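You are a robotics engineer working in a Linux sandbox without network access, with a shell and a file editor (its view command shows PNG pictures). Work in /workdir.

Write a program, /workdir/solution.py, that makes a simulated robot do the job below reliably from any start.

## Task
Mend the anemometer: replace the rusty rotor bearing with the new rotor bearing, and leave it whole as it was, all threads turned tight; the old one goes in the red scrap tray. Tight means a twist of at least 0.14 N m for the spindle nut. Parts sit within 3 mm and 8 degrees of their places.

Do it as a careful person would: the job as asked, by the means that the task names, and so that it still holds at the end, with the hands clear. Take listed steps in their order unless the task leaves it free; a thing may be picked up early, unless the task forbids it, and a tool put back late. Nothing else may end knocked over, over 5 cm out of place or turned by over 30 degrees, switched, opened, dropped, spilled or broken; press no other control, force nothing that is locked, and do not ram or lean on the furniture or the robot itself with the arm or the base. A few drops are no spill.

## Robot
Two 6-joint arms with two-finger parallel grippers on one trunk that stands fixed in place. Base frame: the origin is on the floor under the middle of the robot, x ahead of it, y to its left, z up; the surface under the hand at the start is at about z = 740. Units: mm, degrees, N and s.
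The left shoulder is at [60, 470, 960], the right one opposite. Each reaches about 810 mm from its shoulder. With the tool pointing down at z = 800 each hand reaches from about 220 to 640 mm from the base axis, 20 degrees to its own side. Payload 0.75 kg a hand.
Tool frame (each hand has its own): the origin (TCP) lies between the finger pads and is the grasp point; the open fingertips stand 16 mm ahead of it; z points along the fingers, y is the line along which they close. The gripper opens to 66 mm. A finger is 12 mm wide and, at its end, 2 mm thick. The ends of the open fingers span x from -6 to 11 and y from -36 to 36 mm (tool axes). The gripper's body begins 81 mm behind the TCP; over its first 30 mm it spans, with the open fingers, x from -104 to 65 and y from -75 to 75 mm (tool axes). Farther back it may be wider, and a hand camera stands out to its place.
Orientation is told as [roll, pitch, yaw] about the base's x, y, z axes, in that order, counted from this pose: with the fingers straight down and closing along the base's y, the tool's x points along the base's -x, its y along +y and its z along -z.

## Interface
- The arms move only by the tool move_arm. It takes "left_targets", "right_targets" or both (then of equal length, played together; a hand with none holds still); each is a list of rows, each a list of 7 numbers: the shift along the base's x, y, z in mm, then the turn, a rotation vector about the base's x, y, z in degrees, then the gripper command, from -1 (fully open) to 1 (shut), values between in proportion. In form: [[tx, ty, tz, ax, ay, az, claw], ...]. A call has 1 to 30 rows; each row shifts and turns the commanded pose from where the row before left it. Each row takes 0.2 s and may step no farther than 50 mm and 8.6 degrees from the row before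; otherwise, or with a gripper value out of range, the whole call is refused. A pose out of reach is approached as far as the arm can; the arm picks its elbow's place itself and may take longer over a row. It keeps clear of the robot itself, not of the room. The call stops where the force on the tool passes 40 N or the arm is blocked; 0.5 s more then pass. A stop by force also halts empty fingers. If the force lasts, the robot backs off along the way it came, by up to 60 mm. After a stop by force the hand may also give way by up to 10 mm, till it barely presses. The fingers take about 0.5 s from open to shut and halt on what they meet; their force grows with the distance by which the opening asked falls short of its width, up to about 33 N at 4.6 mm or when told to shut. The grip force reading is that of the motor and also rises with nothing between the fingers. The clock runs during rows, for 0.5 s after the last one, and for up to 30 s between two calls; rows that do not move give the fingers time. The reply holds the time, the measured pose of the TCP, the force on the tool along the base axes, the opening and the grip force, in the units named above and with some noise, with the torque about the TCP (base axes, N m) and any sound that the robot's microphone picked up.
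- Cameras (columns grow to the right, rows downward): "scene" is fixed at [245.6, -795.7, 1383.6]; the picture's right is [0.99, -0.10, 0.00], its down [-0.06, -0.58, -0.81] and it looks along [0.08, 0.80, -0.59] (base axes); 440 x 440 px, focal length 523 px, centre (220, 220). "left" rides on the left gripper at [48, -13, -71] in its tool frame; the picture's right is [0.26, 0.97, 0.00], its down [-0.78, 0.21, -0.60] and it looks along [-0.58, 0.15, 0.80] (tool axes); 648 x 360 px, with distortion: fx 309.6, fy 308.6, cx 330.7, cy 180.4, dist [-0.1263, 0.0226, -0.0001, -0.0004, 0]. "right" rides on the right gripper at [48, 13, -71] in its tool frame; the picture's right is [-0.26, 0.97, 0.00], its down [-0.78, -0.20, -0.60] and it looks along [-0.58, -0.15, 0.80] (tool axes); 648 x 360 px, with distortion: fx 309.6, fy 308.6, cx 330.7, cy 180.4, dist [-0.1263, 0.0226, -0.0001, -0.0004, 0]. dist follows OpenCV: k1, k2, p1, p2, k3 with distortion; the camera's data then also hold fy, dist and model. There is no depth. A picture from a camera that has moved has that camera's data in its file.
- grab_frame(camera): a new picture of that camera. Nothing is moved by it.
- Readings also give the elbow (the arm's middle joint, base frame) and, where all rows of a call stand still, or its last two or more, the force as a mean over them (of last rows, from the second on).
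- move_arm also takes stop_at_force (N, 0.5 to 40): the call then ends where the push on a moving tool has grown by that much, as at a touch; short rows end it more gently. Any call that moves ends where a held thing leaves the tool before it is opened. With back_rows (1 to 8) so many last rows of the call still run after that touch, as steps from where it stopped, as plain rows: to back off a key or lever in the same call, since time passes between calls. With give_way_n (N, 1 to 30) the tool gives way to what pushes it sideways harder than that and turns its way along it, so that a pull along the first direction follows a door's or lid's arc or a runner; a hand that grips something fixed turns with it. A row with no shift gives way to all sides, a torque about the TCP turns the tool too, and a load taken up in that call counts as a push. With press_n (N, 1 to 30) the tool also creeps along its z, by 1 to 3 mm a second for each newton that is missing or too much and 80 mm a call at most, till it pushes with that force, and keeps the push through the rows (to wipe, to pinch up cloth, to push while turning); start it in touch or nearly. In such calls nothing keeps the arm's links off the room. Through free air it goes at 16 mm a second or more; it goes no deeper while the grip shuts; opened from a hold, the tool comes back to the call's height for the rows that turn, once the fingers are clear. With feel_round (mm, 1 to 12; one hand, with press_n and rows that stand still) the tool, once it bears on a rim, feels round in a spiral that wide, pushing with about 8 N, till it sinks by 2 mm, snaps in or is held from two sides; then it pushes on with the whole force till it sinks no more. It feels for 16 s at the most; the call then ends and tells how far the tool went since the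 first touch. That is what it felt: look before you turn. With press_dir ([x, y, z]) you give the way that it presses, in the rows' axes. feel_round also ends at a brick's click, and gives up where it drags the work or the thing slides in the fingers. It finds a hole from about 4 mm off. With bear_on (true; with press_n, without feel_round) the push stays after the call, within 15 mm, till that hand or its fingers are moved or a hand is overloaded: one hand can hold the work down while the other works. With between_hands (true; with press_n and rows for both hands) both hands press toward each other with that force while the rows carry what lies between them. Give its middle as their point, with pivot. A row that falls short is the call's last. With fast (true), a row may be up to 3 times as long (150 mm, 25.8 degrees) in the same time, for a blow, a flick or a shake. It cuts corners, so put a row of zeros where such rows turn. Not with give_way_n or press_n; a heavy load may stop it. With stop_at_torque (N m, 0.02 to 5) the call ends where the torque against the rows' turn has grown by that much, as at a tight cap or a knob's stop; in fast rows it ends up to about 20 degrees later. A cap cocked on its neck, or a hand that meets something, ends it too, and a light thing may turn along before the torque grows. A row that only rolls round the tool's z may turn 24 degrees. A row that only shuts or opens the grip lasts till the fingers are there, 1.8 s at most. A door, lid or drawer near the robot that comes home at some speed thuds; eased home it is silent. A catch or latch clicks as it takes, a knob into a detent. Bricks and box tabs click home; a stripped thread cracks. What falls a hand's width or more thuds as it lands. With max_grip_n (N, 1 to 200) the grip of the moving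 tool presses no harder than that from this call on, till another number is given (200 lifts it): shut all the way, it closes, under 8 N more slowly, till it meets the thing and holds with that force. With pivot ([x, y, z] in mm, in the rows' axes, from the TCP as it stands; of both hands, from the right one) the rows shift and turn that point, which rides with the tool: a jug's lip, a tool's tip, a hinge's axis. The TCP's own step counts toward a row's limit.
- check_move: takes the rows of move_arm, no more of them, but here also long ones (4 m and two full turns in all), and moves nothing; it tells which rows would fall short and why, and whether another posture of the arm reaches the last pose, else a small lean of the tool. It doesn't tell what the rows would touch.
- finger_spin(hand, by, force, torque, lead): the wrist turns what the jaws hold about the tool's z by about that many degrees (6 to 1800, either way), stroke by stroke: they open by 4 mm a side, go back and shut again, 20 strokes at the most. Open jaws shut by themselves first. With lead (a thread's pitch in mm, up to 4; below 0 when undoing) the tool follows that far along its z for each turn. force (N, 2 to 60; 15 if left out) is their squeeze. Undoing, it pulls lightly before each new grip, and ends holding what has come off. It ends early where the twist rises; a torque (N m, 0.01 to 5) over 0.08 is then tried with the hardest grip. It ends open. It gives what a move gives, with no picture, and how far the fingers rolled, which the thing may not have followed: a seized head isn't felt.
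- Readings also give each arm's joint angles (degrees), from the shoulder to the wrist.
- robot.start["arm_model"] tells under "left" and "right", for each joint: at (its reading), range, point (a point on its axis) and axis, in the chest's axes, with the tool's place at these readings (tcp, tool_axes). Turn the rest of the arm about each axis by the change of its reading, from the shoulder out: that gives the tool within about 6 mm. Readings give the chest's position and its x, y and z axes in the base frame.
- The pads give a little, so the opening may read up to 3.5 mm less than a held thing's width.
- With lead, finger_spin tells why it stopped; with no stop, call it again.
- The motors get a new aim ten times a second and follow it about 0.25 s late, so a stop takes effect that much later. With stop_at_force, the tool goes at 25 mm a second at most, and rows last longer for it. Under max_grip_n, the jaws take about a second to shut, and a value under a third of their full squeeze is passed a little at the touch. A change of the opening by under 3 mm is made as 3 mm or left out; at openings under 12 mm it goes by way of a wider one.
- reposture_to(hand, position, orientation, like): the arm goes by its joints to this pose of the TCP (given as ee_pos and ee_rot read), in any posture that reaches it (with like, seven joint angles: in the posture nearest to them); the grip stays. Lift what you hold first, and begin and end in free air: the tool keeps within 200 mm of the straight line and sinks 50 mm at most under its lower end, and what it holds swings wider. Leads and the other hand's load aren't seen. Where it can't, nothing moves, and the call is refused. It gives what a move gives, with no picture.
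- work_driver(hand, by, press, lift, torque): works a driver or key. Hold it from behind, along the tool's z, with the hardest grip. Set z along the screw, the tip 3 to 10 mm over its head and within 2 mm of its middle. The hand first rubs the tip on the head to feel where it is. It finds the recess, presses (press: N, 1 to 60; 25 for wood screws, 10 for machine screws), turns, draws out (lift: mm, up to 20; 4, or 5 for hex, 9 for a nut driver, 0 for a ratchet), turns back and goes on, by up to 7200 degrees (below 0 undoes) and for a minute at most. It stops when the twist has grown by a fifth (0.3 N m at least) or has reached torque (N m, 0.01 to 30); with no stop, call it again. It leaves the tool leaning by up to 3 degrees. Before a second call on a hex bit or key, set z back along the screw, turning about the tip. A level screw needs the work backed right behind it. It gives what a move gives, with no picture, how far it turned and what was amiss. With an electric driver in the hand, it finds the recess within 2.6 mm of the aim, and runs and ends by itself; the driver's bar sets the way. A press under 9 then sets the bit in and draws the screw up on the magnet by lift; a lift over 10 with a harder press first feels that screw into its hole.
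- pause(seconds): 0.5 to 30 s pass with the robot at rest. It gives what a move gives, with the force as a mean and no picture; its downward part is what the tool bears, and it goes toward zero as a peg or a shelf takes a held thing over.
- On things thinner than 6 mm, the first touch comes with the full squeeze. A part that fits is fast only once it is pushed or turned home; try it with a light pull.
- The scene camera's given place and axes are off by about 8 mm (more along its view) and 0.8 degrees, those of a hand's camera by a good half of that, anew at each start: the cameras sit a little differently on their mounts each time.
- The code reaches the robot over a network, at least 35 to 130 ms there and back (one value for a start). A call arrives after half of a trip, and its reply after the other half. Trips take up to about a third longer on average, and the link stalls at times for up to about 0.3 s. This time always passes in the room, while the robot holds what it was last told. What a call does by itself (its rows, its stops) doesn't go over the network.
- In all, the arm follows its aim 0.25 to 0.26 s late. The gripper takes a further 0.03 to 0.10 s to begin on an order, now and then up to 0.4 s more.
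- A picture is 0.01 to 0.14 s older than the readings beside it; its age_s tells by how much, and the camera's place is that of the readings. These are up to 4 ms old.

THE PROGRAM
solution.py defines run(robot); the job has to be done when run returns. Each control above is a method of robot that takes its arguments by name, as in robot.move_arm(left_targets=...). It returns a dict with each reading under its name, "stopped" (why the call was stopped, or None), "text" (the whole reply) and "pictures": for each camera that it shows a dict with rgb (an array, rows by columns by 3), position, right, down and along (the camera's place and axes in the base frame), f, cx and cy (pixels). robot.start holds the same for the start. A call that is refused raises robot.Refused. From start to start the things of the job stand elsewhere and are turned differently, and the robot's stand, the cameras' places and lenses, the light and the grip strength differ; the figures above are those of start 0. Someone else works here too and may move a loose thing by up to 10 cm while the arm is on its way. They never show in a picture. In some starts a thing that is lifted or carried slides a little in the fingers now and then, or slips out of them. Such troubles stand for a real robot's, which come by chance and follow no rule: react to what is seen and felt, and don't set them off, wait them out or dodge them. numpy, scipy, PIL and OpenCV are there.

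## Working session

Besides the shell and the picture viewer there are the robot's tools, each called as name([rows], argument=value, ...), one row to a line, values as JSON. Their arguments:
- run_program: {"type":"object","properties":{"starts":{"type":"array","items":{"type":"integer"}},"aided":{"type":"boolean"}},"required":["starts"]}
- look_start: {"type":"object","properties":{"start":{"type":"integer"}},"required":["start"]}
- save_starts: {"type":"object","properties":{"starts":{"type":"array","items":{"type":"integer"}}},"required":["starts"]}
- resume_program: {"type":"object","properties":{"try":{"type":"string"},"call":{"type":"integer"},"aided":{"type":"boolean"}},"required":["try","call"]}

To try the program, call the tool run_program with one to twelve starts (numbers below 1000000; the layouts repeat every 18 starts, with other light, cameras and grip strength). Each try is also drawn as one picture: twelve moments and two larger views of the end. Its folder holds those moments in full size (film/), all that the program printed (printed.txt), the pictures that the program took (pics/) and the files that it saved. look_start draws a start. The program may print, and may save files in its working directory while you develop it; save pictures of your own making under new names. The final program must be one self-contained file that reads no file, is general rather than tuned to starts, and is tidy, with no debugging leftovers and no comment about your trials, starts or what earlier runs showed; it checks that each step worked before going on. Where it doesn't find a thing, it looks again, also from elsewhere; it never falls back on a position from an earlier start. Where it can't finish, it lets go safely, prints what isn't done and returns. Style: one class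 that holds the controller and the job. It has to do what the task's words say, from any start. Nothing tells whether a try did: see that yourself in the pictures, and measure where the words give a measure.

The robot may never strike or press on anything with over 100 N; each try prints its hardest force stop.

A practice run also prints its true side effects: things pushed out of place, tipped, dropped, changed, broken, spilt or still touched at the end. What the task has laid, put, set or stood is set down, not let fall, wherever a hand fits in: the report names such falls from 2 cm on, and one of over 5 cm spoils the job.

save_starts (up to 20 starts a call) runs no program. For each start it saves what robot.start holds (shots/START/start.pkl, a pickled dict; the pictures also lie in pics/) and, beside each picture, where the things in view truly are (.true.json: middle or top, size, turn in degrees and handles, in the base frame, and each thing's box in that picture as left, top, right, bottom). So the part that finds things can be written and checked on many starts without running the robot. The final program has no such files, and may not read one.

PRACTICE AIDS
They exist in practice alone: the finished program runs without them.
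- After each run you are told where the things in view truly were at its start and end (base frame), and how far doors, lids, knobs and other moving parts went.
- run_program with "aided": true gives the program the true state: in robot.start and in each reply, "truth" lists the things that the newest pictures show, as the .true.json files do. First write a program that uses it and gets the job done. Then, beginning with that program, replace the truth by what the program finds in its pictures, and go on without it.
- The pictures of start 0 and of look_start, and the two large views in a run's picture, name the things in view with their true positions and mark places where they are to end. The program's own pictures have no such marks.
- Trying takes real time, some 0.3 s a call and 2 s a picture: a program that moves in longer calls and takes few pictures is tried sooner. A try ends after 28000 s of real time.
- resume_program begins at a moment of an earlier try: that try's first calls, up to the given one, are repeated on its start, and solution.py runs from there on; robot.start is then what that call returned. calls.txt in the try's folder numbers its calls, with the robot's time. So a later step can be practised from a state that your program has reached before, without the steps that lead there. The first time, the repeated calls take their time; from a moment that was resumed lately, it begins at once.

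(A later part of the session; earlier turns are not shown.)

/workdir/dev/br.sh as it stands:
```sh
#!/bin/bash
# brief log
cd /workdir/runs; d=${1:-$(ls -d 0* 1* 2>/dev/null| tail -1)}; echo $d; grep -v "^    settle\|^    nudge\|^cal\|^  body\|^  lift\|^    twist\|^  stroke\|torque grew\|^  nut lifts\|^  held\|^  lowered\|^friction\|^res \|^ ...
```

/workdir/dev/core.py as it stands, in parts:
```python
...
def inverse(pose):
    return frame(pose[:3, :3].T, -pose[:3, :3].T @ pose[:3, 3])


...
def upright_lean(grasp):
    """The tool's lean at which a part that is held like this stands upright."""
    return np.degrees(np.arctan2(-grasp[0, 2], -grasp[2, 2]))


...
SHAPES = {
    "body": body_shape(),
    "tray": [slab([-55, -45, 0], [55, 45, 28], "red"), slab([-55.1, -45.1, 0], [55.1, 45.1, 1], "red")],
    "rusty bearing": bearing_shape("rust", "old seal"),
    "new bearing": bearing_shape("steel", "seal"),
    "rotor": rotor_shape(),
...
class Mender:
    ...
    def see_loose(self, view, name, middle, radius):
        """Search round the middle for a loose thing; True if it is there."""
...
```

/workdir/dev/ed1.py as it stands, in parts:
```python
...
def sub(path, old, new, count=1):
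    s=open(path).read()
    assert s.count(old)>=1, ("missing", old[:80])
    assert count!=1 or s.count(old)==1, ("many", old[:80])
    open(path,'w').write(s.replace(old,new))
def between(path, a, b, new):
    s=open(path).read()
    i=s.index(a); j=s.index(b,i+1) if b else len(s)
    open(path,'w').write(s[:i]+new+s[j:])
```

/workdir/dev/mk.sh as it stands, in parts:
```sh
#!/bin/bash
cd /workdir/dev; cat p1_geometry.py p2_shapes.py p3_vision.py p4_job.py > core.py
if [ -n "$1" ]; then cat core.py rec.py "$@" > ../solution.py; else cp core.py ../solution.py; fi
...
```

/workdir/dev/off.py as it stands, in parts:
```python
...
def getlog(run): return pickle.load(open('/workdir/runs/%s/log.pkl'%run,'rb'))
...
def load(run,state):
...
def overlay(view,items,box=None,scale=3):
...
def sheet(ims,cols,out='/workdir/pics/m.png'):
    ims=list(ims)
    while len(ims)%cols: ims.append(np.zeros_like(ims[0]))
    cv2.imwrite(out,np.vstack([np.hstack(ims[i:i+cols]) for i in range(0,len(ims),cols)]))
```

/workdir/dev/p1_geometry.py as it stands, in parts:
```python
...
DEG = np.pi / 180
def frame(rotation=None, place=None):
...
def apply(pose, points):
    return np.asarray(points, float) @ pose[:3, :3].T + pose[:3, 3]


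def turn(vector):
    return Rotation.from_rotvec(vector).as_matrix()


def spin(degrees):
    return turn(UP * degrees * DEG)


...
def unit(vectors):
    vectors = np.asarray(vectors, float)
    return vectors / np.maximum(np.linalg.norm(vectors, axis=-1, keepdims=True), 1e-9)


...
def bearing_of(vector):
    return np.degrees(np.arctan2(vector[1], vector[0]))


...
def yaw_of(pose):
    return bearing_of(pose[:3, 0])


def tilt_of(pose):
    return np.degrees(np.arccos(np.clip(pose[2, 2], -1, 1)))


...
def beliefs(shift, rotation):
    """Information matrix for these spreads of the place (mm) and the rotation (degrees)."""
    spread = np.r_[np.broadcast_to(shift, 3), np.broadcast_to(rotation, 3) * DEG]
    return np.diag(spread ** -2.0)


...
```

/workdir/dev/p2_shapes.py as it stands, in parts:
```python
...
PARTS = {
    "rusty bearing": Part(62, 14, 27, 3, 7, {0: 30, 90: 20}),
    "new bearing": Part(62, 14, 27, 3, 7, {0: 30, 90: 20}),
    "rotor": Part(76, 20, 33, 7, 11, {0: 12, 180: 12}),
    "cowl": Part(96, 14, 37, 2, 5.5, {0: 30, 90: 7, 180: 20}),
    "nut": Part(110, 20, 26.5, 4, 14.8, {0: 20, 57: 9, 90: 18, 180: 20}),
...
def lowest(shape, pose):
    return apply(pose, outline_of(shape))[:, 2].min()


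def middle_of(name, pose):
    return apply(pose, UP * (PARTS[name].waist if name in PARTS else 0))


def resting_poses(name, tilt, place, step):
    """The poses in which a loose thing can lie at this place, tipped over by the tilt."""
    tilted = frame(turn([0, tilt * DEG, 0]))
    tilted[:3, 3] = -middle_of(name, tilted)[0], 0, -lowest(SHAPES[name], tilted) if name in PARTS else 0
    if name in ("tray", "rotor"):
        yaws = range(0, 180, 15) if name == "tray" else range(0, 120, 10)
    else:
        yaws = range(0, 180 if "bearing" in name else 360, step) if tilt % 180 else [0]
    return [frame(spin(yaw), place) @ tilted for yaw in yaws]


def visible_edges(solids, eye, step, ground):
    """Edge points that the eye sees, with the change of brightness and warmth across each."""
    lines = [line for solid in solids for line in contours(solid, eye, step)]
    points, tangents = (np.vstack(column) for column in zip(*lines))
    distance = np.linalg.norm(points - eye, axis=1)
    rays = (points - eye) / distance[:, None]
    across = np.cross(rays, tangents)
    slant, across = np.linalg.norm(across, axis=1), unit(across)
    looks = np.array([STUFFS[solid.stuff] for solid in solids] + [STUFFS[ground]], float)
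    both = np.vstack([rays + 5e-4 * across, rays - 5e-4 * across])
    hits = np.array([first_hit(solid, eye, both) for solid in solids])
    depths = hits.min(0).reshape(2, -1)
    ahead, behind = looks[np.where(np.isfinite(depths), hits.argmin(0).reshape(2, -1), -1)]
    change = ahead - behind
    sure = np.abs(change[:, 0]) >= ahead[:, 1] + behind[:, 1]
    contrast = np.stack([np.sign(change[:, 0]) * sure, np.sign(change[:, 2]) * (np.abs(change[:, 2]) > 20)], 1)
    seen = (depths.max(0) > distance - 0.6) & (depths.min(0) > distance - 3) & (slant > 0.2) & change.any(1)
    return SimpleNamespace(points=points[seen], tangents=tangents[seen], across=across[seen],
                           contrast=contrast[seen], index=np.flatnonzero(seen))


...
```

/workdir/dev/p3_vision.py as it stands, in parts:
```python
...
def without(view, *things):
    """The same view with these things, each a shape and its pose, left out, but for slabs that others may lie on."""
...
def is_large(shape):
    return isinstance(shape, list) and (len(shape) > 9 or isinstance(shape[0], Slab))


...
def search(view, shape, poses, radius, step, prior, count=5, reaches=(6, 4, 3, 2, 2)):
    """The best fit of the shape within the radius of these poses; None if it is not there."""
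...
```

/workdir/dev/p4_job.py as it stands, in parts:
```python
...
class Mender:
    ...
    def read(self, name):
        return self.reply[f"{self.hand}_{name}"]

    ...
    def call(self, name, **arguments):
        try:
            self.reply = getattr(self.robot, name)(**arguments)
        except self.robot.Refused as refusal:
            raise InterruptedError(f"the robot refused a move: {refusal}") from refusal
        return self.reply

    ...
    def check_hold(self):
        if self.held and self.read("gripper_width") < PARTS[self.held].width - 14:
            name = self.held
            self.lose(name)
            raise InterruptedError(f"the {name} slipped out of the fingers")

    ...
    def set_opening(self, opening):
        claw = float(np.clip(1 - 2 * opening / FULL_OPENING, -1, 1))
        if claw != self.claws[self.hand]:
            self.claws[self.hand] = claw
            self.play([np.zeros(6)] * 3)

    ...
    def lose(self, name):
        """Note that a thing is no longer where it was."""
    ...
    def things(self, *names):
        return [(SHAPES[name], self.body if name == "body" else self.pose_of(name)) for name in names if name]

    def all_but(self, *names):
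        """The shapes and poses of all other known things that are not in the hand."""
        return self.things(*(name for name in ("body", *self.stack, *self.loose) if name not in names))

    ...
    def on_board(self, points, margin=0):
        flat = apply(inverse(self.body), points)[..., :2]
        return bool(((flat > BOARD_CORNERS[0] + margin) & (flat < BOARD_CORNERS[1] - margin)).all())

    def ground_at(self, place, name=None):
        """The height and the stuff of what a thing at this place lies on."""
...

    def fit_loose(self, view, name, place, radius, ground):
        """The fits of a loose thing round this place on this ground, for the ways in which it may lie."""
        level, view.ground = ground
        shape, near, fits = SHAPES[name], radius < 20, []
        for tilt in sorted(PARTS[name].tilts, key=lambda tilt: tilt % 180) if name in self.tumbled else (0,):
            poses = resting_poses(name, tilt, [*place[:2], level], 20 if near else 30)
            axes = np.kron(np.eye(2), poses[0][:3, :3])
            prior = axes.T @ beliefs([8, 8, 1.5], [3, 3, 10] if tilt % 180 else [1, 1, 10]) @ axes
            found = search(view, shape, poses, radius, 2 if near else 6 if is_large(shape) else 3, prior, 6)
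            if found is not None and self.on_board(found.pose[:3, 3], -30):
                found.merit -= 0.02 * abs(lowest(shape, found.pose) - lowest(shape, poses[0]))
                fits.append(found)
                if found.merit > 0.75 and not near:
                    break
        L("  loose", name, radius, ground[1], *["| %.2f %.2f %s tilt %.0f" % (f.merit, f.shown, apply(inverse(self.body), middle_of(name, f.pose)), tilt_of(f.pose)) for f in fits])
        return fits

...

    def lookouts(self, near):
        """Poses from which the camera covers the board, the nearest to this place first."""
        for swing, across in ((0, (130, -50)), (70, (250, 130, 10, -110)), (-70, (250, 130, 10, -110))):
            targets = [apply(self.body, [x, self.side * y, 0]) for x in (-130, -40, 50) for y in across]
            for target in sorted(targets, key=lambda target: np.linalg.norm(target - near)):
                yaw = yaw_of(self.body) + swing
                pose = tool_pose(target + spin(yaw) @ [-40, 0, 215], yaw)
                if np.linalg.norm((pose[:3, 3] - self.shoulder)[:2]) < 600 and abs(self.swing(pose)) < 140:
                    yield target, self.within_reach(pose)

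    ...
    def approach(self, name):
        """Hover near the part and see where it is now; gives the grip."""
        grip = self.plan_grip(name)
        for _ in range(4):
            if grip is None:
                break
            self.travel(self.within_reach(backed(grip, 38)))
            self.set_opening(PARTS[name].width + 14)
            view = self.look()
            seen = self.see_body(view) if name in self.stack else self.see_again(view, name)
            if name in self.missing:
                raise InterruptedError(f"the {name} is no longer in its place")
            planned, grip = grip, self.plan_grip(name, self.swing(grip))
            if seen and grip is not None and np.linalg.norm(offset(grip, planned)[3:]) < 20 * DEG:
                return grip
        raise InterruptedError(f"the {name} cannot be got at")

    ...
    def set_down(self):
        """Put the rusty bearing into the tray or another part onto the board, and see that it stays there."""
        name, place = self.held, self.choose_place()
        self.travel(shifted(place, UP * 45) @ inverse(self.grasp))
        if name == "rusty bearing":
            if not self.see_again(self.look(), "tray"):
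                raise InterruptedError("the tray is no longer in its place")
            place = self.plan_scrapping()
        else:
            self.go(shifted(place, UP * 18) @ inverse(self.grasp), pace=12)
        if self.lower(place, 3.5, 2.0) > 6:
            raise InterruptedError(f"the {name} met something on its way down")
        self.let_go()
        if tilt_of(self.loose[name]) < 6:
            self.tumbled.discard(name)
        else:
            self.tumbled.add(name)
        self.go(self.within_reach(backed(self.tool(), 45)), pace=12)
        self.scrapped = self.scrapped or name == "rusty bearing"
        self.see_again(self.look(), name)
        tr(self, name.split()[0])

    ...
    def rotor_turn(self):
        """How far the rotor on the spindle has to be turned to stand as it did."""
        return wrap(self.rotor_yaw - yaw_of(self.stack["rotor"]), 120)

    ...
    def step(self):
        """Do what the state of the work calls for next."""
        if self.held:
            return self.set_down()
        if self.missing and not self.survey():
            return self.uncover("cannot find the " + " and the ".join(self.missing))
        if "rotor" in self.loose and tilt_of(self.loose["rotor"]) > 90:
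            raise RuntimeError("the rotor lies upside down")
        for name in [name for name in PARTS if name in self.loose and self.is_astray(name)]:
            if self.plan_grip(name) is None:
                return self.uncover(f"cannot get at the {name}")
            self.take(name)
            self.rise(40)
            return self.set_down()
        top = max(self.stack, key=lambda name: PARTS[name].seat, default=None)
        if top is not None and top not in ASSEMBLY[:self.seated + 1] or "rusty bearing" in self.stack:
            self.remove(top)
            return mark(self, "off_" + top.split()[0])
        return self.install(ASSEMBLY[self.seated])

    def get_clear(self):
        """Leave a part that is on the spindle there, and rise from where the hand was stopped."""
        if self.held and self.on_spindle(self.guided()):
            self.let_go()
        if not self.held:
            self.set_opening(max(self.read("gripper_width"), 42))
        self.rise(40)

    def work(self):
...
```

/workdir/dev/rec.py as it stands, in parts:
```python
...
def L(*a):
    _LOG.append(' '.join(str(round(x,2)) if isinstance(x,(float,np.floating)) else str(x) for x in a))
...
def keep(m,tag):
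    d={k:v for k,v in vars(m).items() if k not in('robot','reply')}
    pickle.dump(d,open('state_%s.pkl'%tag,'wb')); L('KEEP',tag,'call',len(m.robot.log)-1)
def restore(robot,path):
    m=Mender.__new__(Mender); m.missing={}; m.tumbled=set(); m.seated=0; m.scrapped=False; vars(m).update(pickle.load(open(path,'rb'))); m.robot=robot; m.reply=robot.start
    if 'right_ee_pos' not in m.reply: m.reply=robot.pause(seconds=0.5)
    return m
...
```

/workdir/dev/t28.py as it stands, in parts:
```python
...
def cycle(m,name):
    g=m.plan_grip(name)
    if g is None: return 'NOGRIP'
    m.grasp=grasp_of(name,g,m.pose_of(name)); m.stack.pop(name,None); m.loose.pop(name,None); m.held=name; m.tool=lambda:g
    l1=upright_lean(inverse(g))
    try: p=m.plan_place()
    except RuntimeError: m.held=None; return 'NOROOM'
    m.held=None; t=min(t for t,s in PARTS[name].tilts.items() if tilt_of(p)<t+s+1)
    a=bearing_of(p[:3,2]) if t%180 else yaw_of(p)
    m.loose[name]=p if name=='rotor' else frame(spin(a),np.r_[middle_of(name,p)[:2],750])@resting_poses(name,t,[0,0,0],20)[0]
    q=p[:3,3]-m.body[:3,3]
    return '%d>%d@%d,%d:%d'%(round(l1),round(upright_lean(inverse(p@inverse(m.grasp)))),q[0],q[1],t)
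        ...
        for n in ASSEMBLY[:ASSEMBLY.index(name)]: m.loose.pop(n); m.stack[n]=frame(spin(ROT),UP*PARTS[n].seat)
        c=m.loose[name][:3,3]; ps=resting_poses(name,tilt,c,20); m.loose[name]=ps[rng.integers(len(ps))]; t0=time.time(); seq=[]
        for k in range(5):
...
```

```bash
cd /workdir/dev; ./br.sh | grep -v "^  grip" | head -90
```

```text
040_start1
  loose nut 280 board | 0.66 0.86 [-102.55  -18.16   11.37] tilt 0 | 0.84 0.89 [-102.17  -20.3     3.85] tilt 179
  loose nut 14 board | 0.66 0.86 [-102.55  -18.16   11.37] tilt 0 | 0.84 0.89 [-102.17  -20.29    3.87] tilt 179 | 0.55 0.88 [-103.93  -17.8    12.89] tilt 55
  loose nut 14 board | 0.73 1.00 [-102.61  -18.64    5.54] tilt 0 | 0.90 1.00 [-102.71  -18.69    4.45] tilt 179
  loose nut 14 board | 0.73 1.00 [-139.44  -81.9     5.27] tilt 0 | 0.89 1.00 [-139.59  -81.89    4.31] tilt 179
   T spindle nut [261.0, -143.0, 760.0] yaw 122.0 tilt 180 [750.0, 770.0]
  loose cowl 14 board | 0.94 0.97 [  28.9  -160.86    3.98] tilt 0
   T rain cowl [429.0, -221.0, 757.0] yaw -166.0 tilt 0 [750.0, 764.0]
KEEP off_cowl call 80
  loose rotor 14 board | 0.66 0.48 [  71.2  -100.35   20.46] tilt 0
   T new rotor bearing [289.0, -200.0, 757.0] yaw -101.0 tilt 0 [750.0, 764.0]
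   T cup rotor [452.0, -156.0, 771.0] yaw 177.0 tilt 0 [750.0, 792.0]
   T rusty rotor bearing [399.0, -61.0, 819.0] yaw -90.0 tilt 0 [812.0, 826.0]
KEEP off_rotor call 148
SETBACK the rusty bearing has slid in the fingers
   T new rotor bearing [289.0, -200.0, 757.0] yaw -101.0 tilt 0 [750.0, 764.0]
   T cup rotor [452.0, -156.0, 771.0] yaw 177.0 tilt 0 [750.0, 792.0]
   T spindle nut [261.0, -143.0, 760.0] yaw 122.0 tilt 180 [750.0, 770.0]
   T rusty rotor bearing [400.0, -60.0, 826.0] yaw -92.0 tilt 3 [818.0, 834.0]
  loose tray 14 board | 0.64 0.44 [  39.82 -265.81   -2.68] tilt 0
  loose tray 14 board | 0.63 0.44 [  40.7  -261.2    -2.93] tilt 0
  loose rusty bearing 14 red | 0.92 1.00 [  39.2  -263.23   10.29] tilt 1
   T rusty rotor bearing [439.0, -322.0, 761.0] yaw -149.0 tilt 0 [754.0, 768.0]
KEEP off_rusty call 286
  loose new bearing 14 board | 0.94 1.00 [-111.21 -139.31    6.49] tilt 1
   T new rotor bearing [400.0, -60.0, 882.0] yaw -100.0 tilt 1 [875.0, 890.0]
KEEP on_new call 372
  loose rotor 14 board | 0.84 0.65 [  70.64 -100.62   21.25] tilt 0
   T new rotor bearing [401.0, -59.0, 819.0] yaw -101.0 tilt 0 [812.0, 826.0]
   T cup rotor [397.0, -78.0, 886.0] yaw -90.0 tilt 1 [864.0, 908.0]
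   T rusty rotor bearing [439.0, -322.0, 761.0] yaw -149.0 tilt 0 [754.0, 768.0]
KEEP on_rotor call 425
  loose cowl 14 board | 0.90 1.00 [  29.21 -160.97    5.05] tilt 0
   T rain cowl [399.0, -60.0, 881.0] yaw 180.0 tilt 1 [874.0, 889.0]
KEEP on_cowl call 484
  loose nut 14 board
  loose nut 120 board | 0.55 0.50 [-136.57 -144.43   12.63] tilt 0 | 0.70 0.51 [-137.53 -146.66    4.3 ] tilt 179
  loose nut 14 board | 0.54 0.50 [-136.57 -144.43   12.65] tilt 0 | 0.70 0.52 [-137.53 -146.67    4.28] tilt 179
  loose nut 14 board | 0.64 1.00 [-136.97 -147.03    5.  ] tilt 0 | 0.87 1.00 [-137.15 -146.92    4.09] tilt 179
  loose nut 14 board | 0.69 1.00 [ -61.19 -140.99   12.2 ] tilt 91
   T spindle nut [336.0, -198.0, 763.0] yaw -89.0 tilt 90 [750.0, 776.0]
  loose nut 14 board | 0.55 1.00 [ -61.96 -140.45   12.15] tilt 63 | 0.73 1.00 [ -61.23 -141.11   11.98] tilt 90
  loose nut 14 board | 0.65 0.97 [-119.3  -100.68    4.95] tilt 0
   T spindle nut [281.0, -160.0, 760.0] yaw 138.0 tilt 180 [750.0, 770.0]
  loose nut 14 board | 0.69 1.00 [-119.29  -99.69    5.67] tilt 0
   T spindle nut [401.0, -60.0, 895.0] yaw -75.0 tilt 178 [885.0, 906.0]
SETBACK the fingers did not close on the nut
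   T new rotor bearing [401.0, -60.0, 819.0] yaw -101.0 tilt 0 [812.0, 826.0]
   T cup rotor [418.0, -67.0, 836.0] yaw -10.0 tilt 0 [815.0, 857.0]
   T rain cowl [400.0, -60.0, 853.0] yaw -78.0 tilt 0 [846.0, 860.0]
   T spindle nut [320.0, 233.0, 763.0] yaw -13.0 tilt 90 [745.0, 781.0]
   T rusty rotor bearing [439.0, -322.0, 761.0] yaw -149.0 tilt 0 [754.0, 768.0]
SETBACK the fingers did not close on the nut
   T cup rotor [418.0, -66.0, 836.0] yaw -10.0 tilt 0 [815.0, 857.0]
   T rain cowl [400.0, -60.0, 853.0] yaw -78.0 tilt 0 [846.0, 860.0]
   T spindle nut [320.0, 233.0, 763.0] yaw -13.0 tilt 90 [745.0, 781.0]
   T rusty rotor bearing [439.0, -322.0, 761.0] yaw -149.0 tilt 0 [754.0, 768.0]
SETBACK the fingers did not close on the nut
   T cup rotor [418.0, -66.0, 836.0] yaw -10.0 tilt 0 [815.0, 857.0]
   T rain cowl [400.0, -60.0, 853.0] yaw -78.0 tilt 0 [846.0, 860.0]
   T spindle nut [320.0, 233.0, 763.0] yaw -13.0 tilt 90 [745.0, 781.0]
   T rusty rotor bearing [439.0, -322.0, 761.0] yaw -149.0 tilt 0 [754.0, 768.0]
SETBACK the fingers did not close on the nut
   T cup rotor [418.0, -66.0, 836.0] yaw -10.0 tilt 0 [815.0, 857.0]
   T rain cowl [400.0, -60.0, 853.0] yaw -78.0 tilt 0 [846.0, 860.0]
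   T spindle nut [320.0, 233.0, 763.0] yaw -13.0 tilt 90 [745.0, 781.0]
   T rusty rotor bearing [439.0, -322.0, 761.0] yaw -149.0 tilt 0 [754.0, 768.0]
SETBACK the fingers did not close on the nut
   T cup rotor [418.0, -66.0, 836.0] yaw -10.0 tilt 0 [815.0, 857.0]
   T rain cowl [400.0, -60.0, 853.0] yaw -78.0 tilt 0 [846.0, 860.0]
   T spindle nut [320.0, 233.0, 763.0] yaw -13.0 tilt 90 [745.0, 781.0]
   T rusty rotor bearing [439.0, -322.0, 761.0] yaw -149.0 tilt 0 [754.0, 768.0]
SETBACK the fingers did not close on the nut
   T cup rotor [417.0, -66.0, 836.0] yaw -10.0 tilt 0 [815.0, 857.0]
   T rain cowl [400.0, -60.0, 853.0] yaw -78.0 tilt 0 [846.0, 860.0]
   T spindle nut [320.0, 233.0, 763.0] yaw -13.0 tilt 90 [745.0, 781.0]
   T rusty rotor bearing [439.0, -322.0, 761.0] yaw -149.0 tilt 0 [754.0, 768.0]
SETBACK the fingers did not close on the nut
   T cup rotor [417.0, -66.0, 836.0] yaw -10.0 tilt 0 [815.0, 857.0]
   T rain cowl [400.0, -60.0, 853.0] yaw -78.0 tilt 0 [846.0, 860.0]
   T spindle nut [320.0, 233.0, 763.0] yaw -13.0 tilt 90 [745.0, 781.0]
   T rusty rotor bearing [439.0, -322.0, 761.0] yaw -149.0 tilt 0 [754.0, 768.0]
SETBACK the fingers did not close on the nut
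   T cup rotor [417.0, -66.0, 836.0] yaw -10.0 tilt 0 [815.0, 857.0]
   T rain cowl [400.0, -60.0, 853.0] yaw -78.0 tilt 0 [846.0, 860.0]
   T spindle nut [320.0, 233.0, 763.0] yaw -13.0 tilt 90 [745.0, 781.0]
   T rusty rotor bearing [439.0, -322.0, 761.0] yaw -149.0 tilt 0 [754.0, 768.0]
SETBACK the fingers did not close on the nut
   T cup rotor [418.0, -66.0, 836.0] yaw -10.0 tilt 0 [815.0, 857.0]
   T rain cowl [400.0, -60.0, 853.0] yaw -78.0 tilt 0 [846.0, 860.0]
```

```bash
cd /workdir/dev; cat > t30.py <<'EOF'
from off import *
m,views=load('040_start1','040_start1/state_on_cowl')
views=[v for v in views if v.i>484][:12]; m.tumbled={'nut'}; m.loose.pop('nut'); ims=[]
for v in views:
    t=[t for t in v.truth if t['name']=='spindle nut']
    if not t: continue
    t=t[0]; print(v.i,t['centre'],t['yaw'],t['tilt'],'lean %.0f'%upright_lean(inverse(v.tool)))
    if t['centre'][2]<770 and m.see_loose(v,'nut',np.array(t['centre']),14): ims.append(overlay(v,[(SHAPES['nut'],m.loose['nut'])],(330,330),3))
sheet(ims[:8],4)
EOF
python3 t30.py | cut -c1-200
```

```text
488 [262.0, -206.0, 760.0] 124.0 180 lean -37
  loose nut 14 board | 0.55 0.50 [-136.57 -144.43   12.62] tilt 0 | 0.71 0.52 [-137.54 -146.67    4.27] tilt 179
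491 [262.0, -206.0, 760.0] 124.0 180 lean -40
  loose nut 14 board | 0.63 1.00 [-136.97 -147.04    5.02] tilt 0 | 0.87 1.00 [-137.14 -146.92    4.1 ] tilt 179
501 [334.0, -185.0, 891.0] 123.0 140 lean 0
515 [336.0, -198.0, 763.0] -89.0 90 lean 50
  loose nut 14 board | 0.69 1.00 [ -61.17 -141.03   12.19] tilt 91
520 [336.0, -198.0, 763.0] -89.0 90 lean 48
  loose nut 14 board | 0.56 1.00 [ -62.22 -138.84   12.34] tilt 62 | 0.73 1.00 [ -61.26 -141.09   12.01] tilt 90
529 [280.0, -158.0, 896.0] 133.0 135 lean -0
541 [281.0, -160.0, 760.0] 138.0 180 lean -43
  loose nut 14 board | 0.65 0.97 [-119.31 -100.67    4.94] tilt 0 | 0.88 0.97 [-119.5  -100.54    3.96] tilt 179
547 [281.0, -160.0, 760.0] 138.0 180 lean 0
  loose nut 14 board | 0.69 1.00 [-119.29  -99.7     5.68] tilt 0 | 0.94 1.00 [-119.18  -99.55    4.83] tilt 179
559 [401.0, -61.0, 911.0] -75.0 178 lean 2
576 [400.0, -60.0, 880.0] -75.0 178 lean 0
598 [320.0, 233.0, 763.0] -13.0 90 lean -4
  loose nut 14 board
614 [320.0, 233.0, 763.0] -13.0 90 lean -3
  loose nut 14 board
```

View /workdir/pics/m.png

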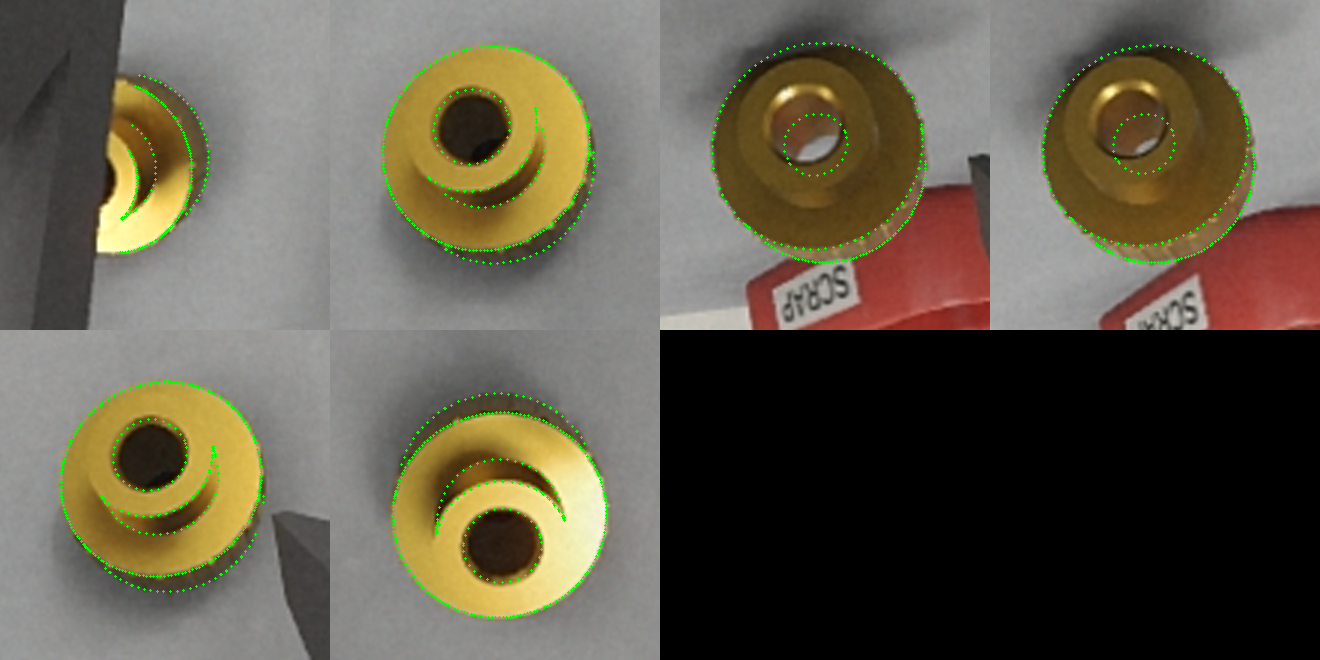

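```bash
cd /workdir/dev; cat > ed2.py <<'EOF'
from ed1 import *
P1,P2,P3,P4='p1_geometry.py','p2_shapes.py','p3_vision.py','p4_job.py'
between(P2,'def resting_poses(','def visible_edges(','''def resting_poses(name, tilt, place, yaws=None):
    """The poses in which a loose thing can lie at this place, tipped over by the tilt."""
    tilted = frame(turn([0, tilt * DEG, 0]))
    tilted[:3, 3] = -middle_of(name, tilted)[0], 0, -lowest(SHAPES[name], tilted) if name in PARTS else 0
    if yaws is None and name in ("tray", "rotor"):
        yaws = range(0, 180, 15) if name == "tray" else range(0, 120, 10)
    elif yaws is None:
        yaws = range(0, 180 if "bearing" in name else 360, 24) if tilt % 180 else [0]
    return [frame(spin(yaw), place) @ tilted for yaw in yaws]


def settled_poses(name, pose, level):
    """The poses into which a loose thing may have settled from this one."""
    tilt = min(PARTS[name].tilts if name in PARTS else (0,), key=lambda tilt: abs(tilt - tilt_of(pose)))
    yaws = bearing_of(pose[:3, 2]) + np.array([0, -15, 15]) if tilt % 180 else [yaw_of(pose) + tilt]
    return resting_poses(name, tilt, [*middle_of(name, pose)[:2], level], yaws)


''')
between(P4,'    def fit_loose(','    def lookouts(','''    def fit_loose(self, view, name, poses, radius):
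        """The best fit, if any, of a loose thing within the radius of these resting poses."""
        shape, axes = SHAPES[name], np.kron(np.eye(2), poses[0][:3, :3])
        prior = axes.T @ beliefs([8, 8, 1.5], [3, 3, 10] if 25 < tilt_of(poses[0]) < 155 else [1, 1, 10]) @ axes
        found = search(view, shape, poses, radius, 2 if radius < 20 else 6 if is_large(shape) else 3, prior, 6)
        if found is None or not self.on_board(found.pose[:3, 3], -30):
            return []
        found.merit -= 0.02 * abs(lowest(shape, found.pose) - lowest(shape, poses[0]))
        L("  loose", name, radius, view.ground, "%.2f %.2f %s tilt %.0f to %.0f" % (found.merit, found.shown, apply(inverse(self.body), middle_of(name, found.pose)), tilt_of(found.pose), bearing_of(found.pose[:3, 2])))
        return [found]

    def fit_any_way(self, view, name, place, radius, ground):
        """The fits of a loose thing round this place on this ground; one that has tumbled may lie any way up."""
        (level, view.ground), fits = ground, []
        for tilt in sorted(PARTS[name].tilts, key=lambda tilt: tilt % 180) if name in self.tumbled else (0,):
            if radius < 20 or all(found.merit < 0.75 for found in fits):
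                fits += self.fit_loose(view, name, resting_poses(name, tilt, [*place[:2], level]), radius)
        return fits

    def note_best(self, name, fits):
        if fits:
            self.loose[name] = max(fits, key=lambda found: found.merit).pose
            self.missing.pop(name, None)
        return bool(fits)

    def see_loose(self, view, name, middle, radius):
        """Search round the middle for a loose thing; True if it is there."""
        view = without(view, *self.things(self.held), *self.all_but(name))
        fits = self.fit_any_way(view, name, middle, radius, (self.body[2, 3], "board"))
        if name in self.tumbled and name != "rotor":
            for _, pose in self.things("body", "tray" in self.loose and "tray"):
                fits += self.fit_any_way(view, name, pose[:3, 3], 40, self.ground_at(pose[:3, 3]))
        if self.note_best(name, fits):
            place = middle_of(name, self.loose[name])
            fits += self.fit_any_way(view, name, place, 14, self.ground_at(place, name))
        return self.note_best(name, fits)

    def see_again(self, view, name):
        """Bring a loose thing's pose up to date; False if it is not in its place any more.

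        Which way up a part lies is judged anew only from above, where its ends cannot be mistaken.
        """
        clear, place = without(view, *self.things(self.held), *self.all_but(name)), middle_of(name, self.loose[name])
        level, clear.ground = ground = self.ground_at(place, name)
        fits = self.fit_loose(clear, name, settled_poses(name, self.loose[name], level), 14)
        for found in fits:
            found.merit += 0.05
        if name in self.tumbled and unit(view.pose[:3, 3] - place)[2] > 0.7:
            fits += self.fit_any_way(clear, name, place, 14, ground)
        if self.note_best(name, fits):
            return True
        if name in PARTS and tilt_of(self.loose[name]) > 25 or not self.see_loose(view, name, place, 120):
            self.lose(name)
        return False

''')
sub(P4,'''        if tilt_of(self.loose[name]) < 6:
            self.tumbled.discard(name)
        else:
            self.tumbled.add(name)
''','''        if tilt_of(self.loose[name]) > 10:
            self.tumbled.add(name)
''')
sub(P4,'''            self.set_opening(PARTS[name].width + 14)
            raise InterruptedError(f"the fingers did not close''','''            self.lose(name)
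            raise InterruptedError(f"the fingers did not close''')
sub(P4,'''        top = max(self.stack, key''','''        if self.seated > 1 and "nut" not in self.stack and abs(self.rotor_turn()) > 7:
            self.seated = 1
        top = max(self.stack, key''')
sub(P4,'self.set_opening(max(self.read("gripper_width"), 42))','self.set_opening(max(self.read("gripper_width"), 48))')
sub('t28.py',"resting_poses(name,t,[0,0,0],20)","resting_poses(name,t,[0,0,0])")
sub('t28.py',"resting_poses(name,tilt,c,20)","resting_poses(name,tilt,c)")
EOF
python3 ed2.py
cat > f2.py <<'EOF'
def mark(m,tag): m.call('pause',seconds=0.5); keep(m,tag)
def job(robot):
    m=restore(robot,'/workdir/runs/040_start1/state_on_cowl.pkl')
    m.work()
EOF
./mk.sh f2.py; grep -c . ../runs/040_start1/calls.txt; python3 -c "
from off import *
log=getlog('040_start1'); print(log[484][0],log[484][2]['time_s'],len(log))"; grep -n "pause" ../runs/040_start1/calls.txt | awk '$1+0>580 && $1+0<592'; head -3 ../runs/040_start1/calls.txt
```

```text
994
pause 734.0 892
582:582 730.2 s pause
585:585 732.5 s pause
587:587 734.0 s pause
590:590 743.0 s pause
1 3.7 s move_arm
2 5.5 s move_arm
3 5.6 s grab_frame
```

```bash
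cd /workdir/dev; ls; wc -l p*.py; cat mk.sh; cat br.sh; cat f2.py; cat rec.py
```

```text
a.txt
b.txt
base.py
br.sh
core.py
dbg.sh
dims.pkl
e1.py
e10.py
e2.py
e3.py
e4.py
e5.py
e6.py
e7.py
e8.py
e9.py
ed1.py
ed2.py
ex.py
f1.py
f2.py
fit1.pkl
fit2.pkl
geo.py
k.py
lay.pkl
mk.sh
mont.py
off.py
p1_geometry.py
p2_old.txt
p2_shapes.py
p2_v3.txt
p3_v3.txt
p3_vision.py
p4_job.py
p4_old.txt
p4_v1.txt
p4_v2.txt
p4_v3.txt
rec.py
sm.sh
t1.py
t10.py
t11.py
t12.py
t13.py
t14.py
t15.py
t16.py
t17.py
t18.py
t19.py
t2.py
t20.py
t21.py
t22.py
t23.py
t24.py
t25.py
t26.py
t27.py
t28.py
t29.py
t3.py
t30.py
t4.py
t5.py
t6.py
t7.py
t8.py
t9.py
  162 p1_geometry.py
  305 p2_shapes.py
  219 p3_vision.py
 1121 p4_job.py
 1807 total
#!/bin/bash
cd /workdir/dev; cat p1_geometry.py p2_shapes.py p3_vision.py p4_job.py > core.py
if [ -n "$1" ]; then cat core.py rec.py "$@" > ../solution.py; else cp core.py ../solution.py; fi
python3 -m py_compile ../solution.py
#!/bin/bash
# brief log
cd /workdir/runs; d=${1:-$(ls -d 0* 1* 2>/dev/null| tail -1)}; echo $d; grep -v "^    settle\|^    nudge\|^cal\|^  body\|^  lift\|^    twist\|^  stroke\|torque grew\|^  nut lifts\|^  held\|^  lowered\|^friction\|^res \|^found\|^  on spindle\|T body\|T anemometer\|40 plate$\|40 red$" $d/dbg.txt | cut -c1-${W:-170} | sed 's/np.float64//g; s/array//g; s/anemometer //'
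def mark(m,tag): m.call('pause',seconds=0.5); keep(m,tag)
def job(robot):
    m=restore(robot,'/workdir/runs/040_start1/state_on_cowl.pkl')
    m.work()

import pickle, os, time, traceback
np.set_printoptions(precision=2,suppress=True,linewidth=170)
U=np.array([1,1,1,57.3,57.3,57.3])
_LOG=[]
def L(*a):
    _LOG.append(' '.join(str(round(x,2)) if isinstance(x,(float,np.floating)) else str(x) for x in a))
class Rec:
    def __init__(s,robot):
        s._r=robot; s.start=robot.start; s.Refused=robot.Refused; s.log=[('start',{},s._strip(robot.start))]
    def _strip(s,r):
        o={k:v for k,v in r.items() if k!='pictures'}
        o['pictures']={c:{k:(cv2.imencode('.png',v[...,::-1])[1] if k=='rgb' else v) for k,v in p.items()} for c,p in r.get('pictures',{}).items()}
        return o
    def __getattr__(s,n):
        def f(**kw):
            r=getattr(s._r,n)(**kw); s.log.append((n,kw,s._strip(r)))
            if r.get('stopped'): L('  #%d'%(len(s.log)-1),n,'STOPPED',r['stopped'])
            return r
        return f
    def save(s):
        pickle.dump(s.log,open('log.pkl','wb')); open('dbg.txt','w').write('\n'.join(_LOG)+'\n')
def truth(r,name):
    for t in r.get('truth',[]):
        if t['name']==name: return t
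def keep(m,tag):
    d={k:v for k,v in vars(m).items() if k not in('robot','reply')}
    pickle.dump(d,open('state_%s.pkl'%tag,'wb')); L('KEEP',tag,'call',len(m.robot.log)-1)
def restore(robot,path):
    m=Mender.__new__(Mender); m.missing={}; m.tumbled=set(); m.seated=0; m.scrapped=False; vars(m).update(pickle.load(open(path,'rb'))); m.robot=robot; m.reply=robot.start
    if 'right_ee_pos' not in m.reply: m.reply=robot.pause(seconds=0.5)
    return m
def run(robot):
    robot=Rec(robot)
    try: job(robot)
    except Exception: L(traceback.format_exc()); print(traceback.format_exc()[-600:])
    finally: robot.save()
def begin(robot):
    m=Mender(robot); b=truth(robot.start,'anemometer body')
    m.body=frame(spin(b['yaw']),[b['centre'][0],b['centre'][1],750])
    hand='right' if b['centre'][1]<0 else 'left'
    m.use('left' if hand=='right' else 'right'); m.go(tool_pose([280,380*m.side,1080],0))
    m.use(hand); m.calibrate(); return m
def tr(m,*names):
    r=m.robot.grab_frame(camera='scene')
    for t in r.get('truth',[]):
        if any(n in t['name'] for n in names): L('   T',t['name'],t.get('centre'),'yaw',t.get('yaw'),'tilt',t.get('tilt'),t.get('foot_top_z'))
def st(m,tag):
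    t=m.tool(); L(tag,'#%d'%(len(m.robot.log)-1),'t',m.reply['time_s'],'tool-body',t[:3,3]-m.body[:3,3],'z',-t[:2,2]*57.3,'yaw',bearing_of(-t[:3,0]),'F',np.array(m.read('force')),'T',np.array(m.read('torque')),'w',m.read('gripper_width'),'g',m.read('finger_force'))
```

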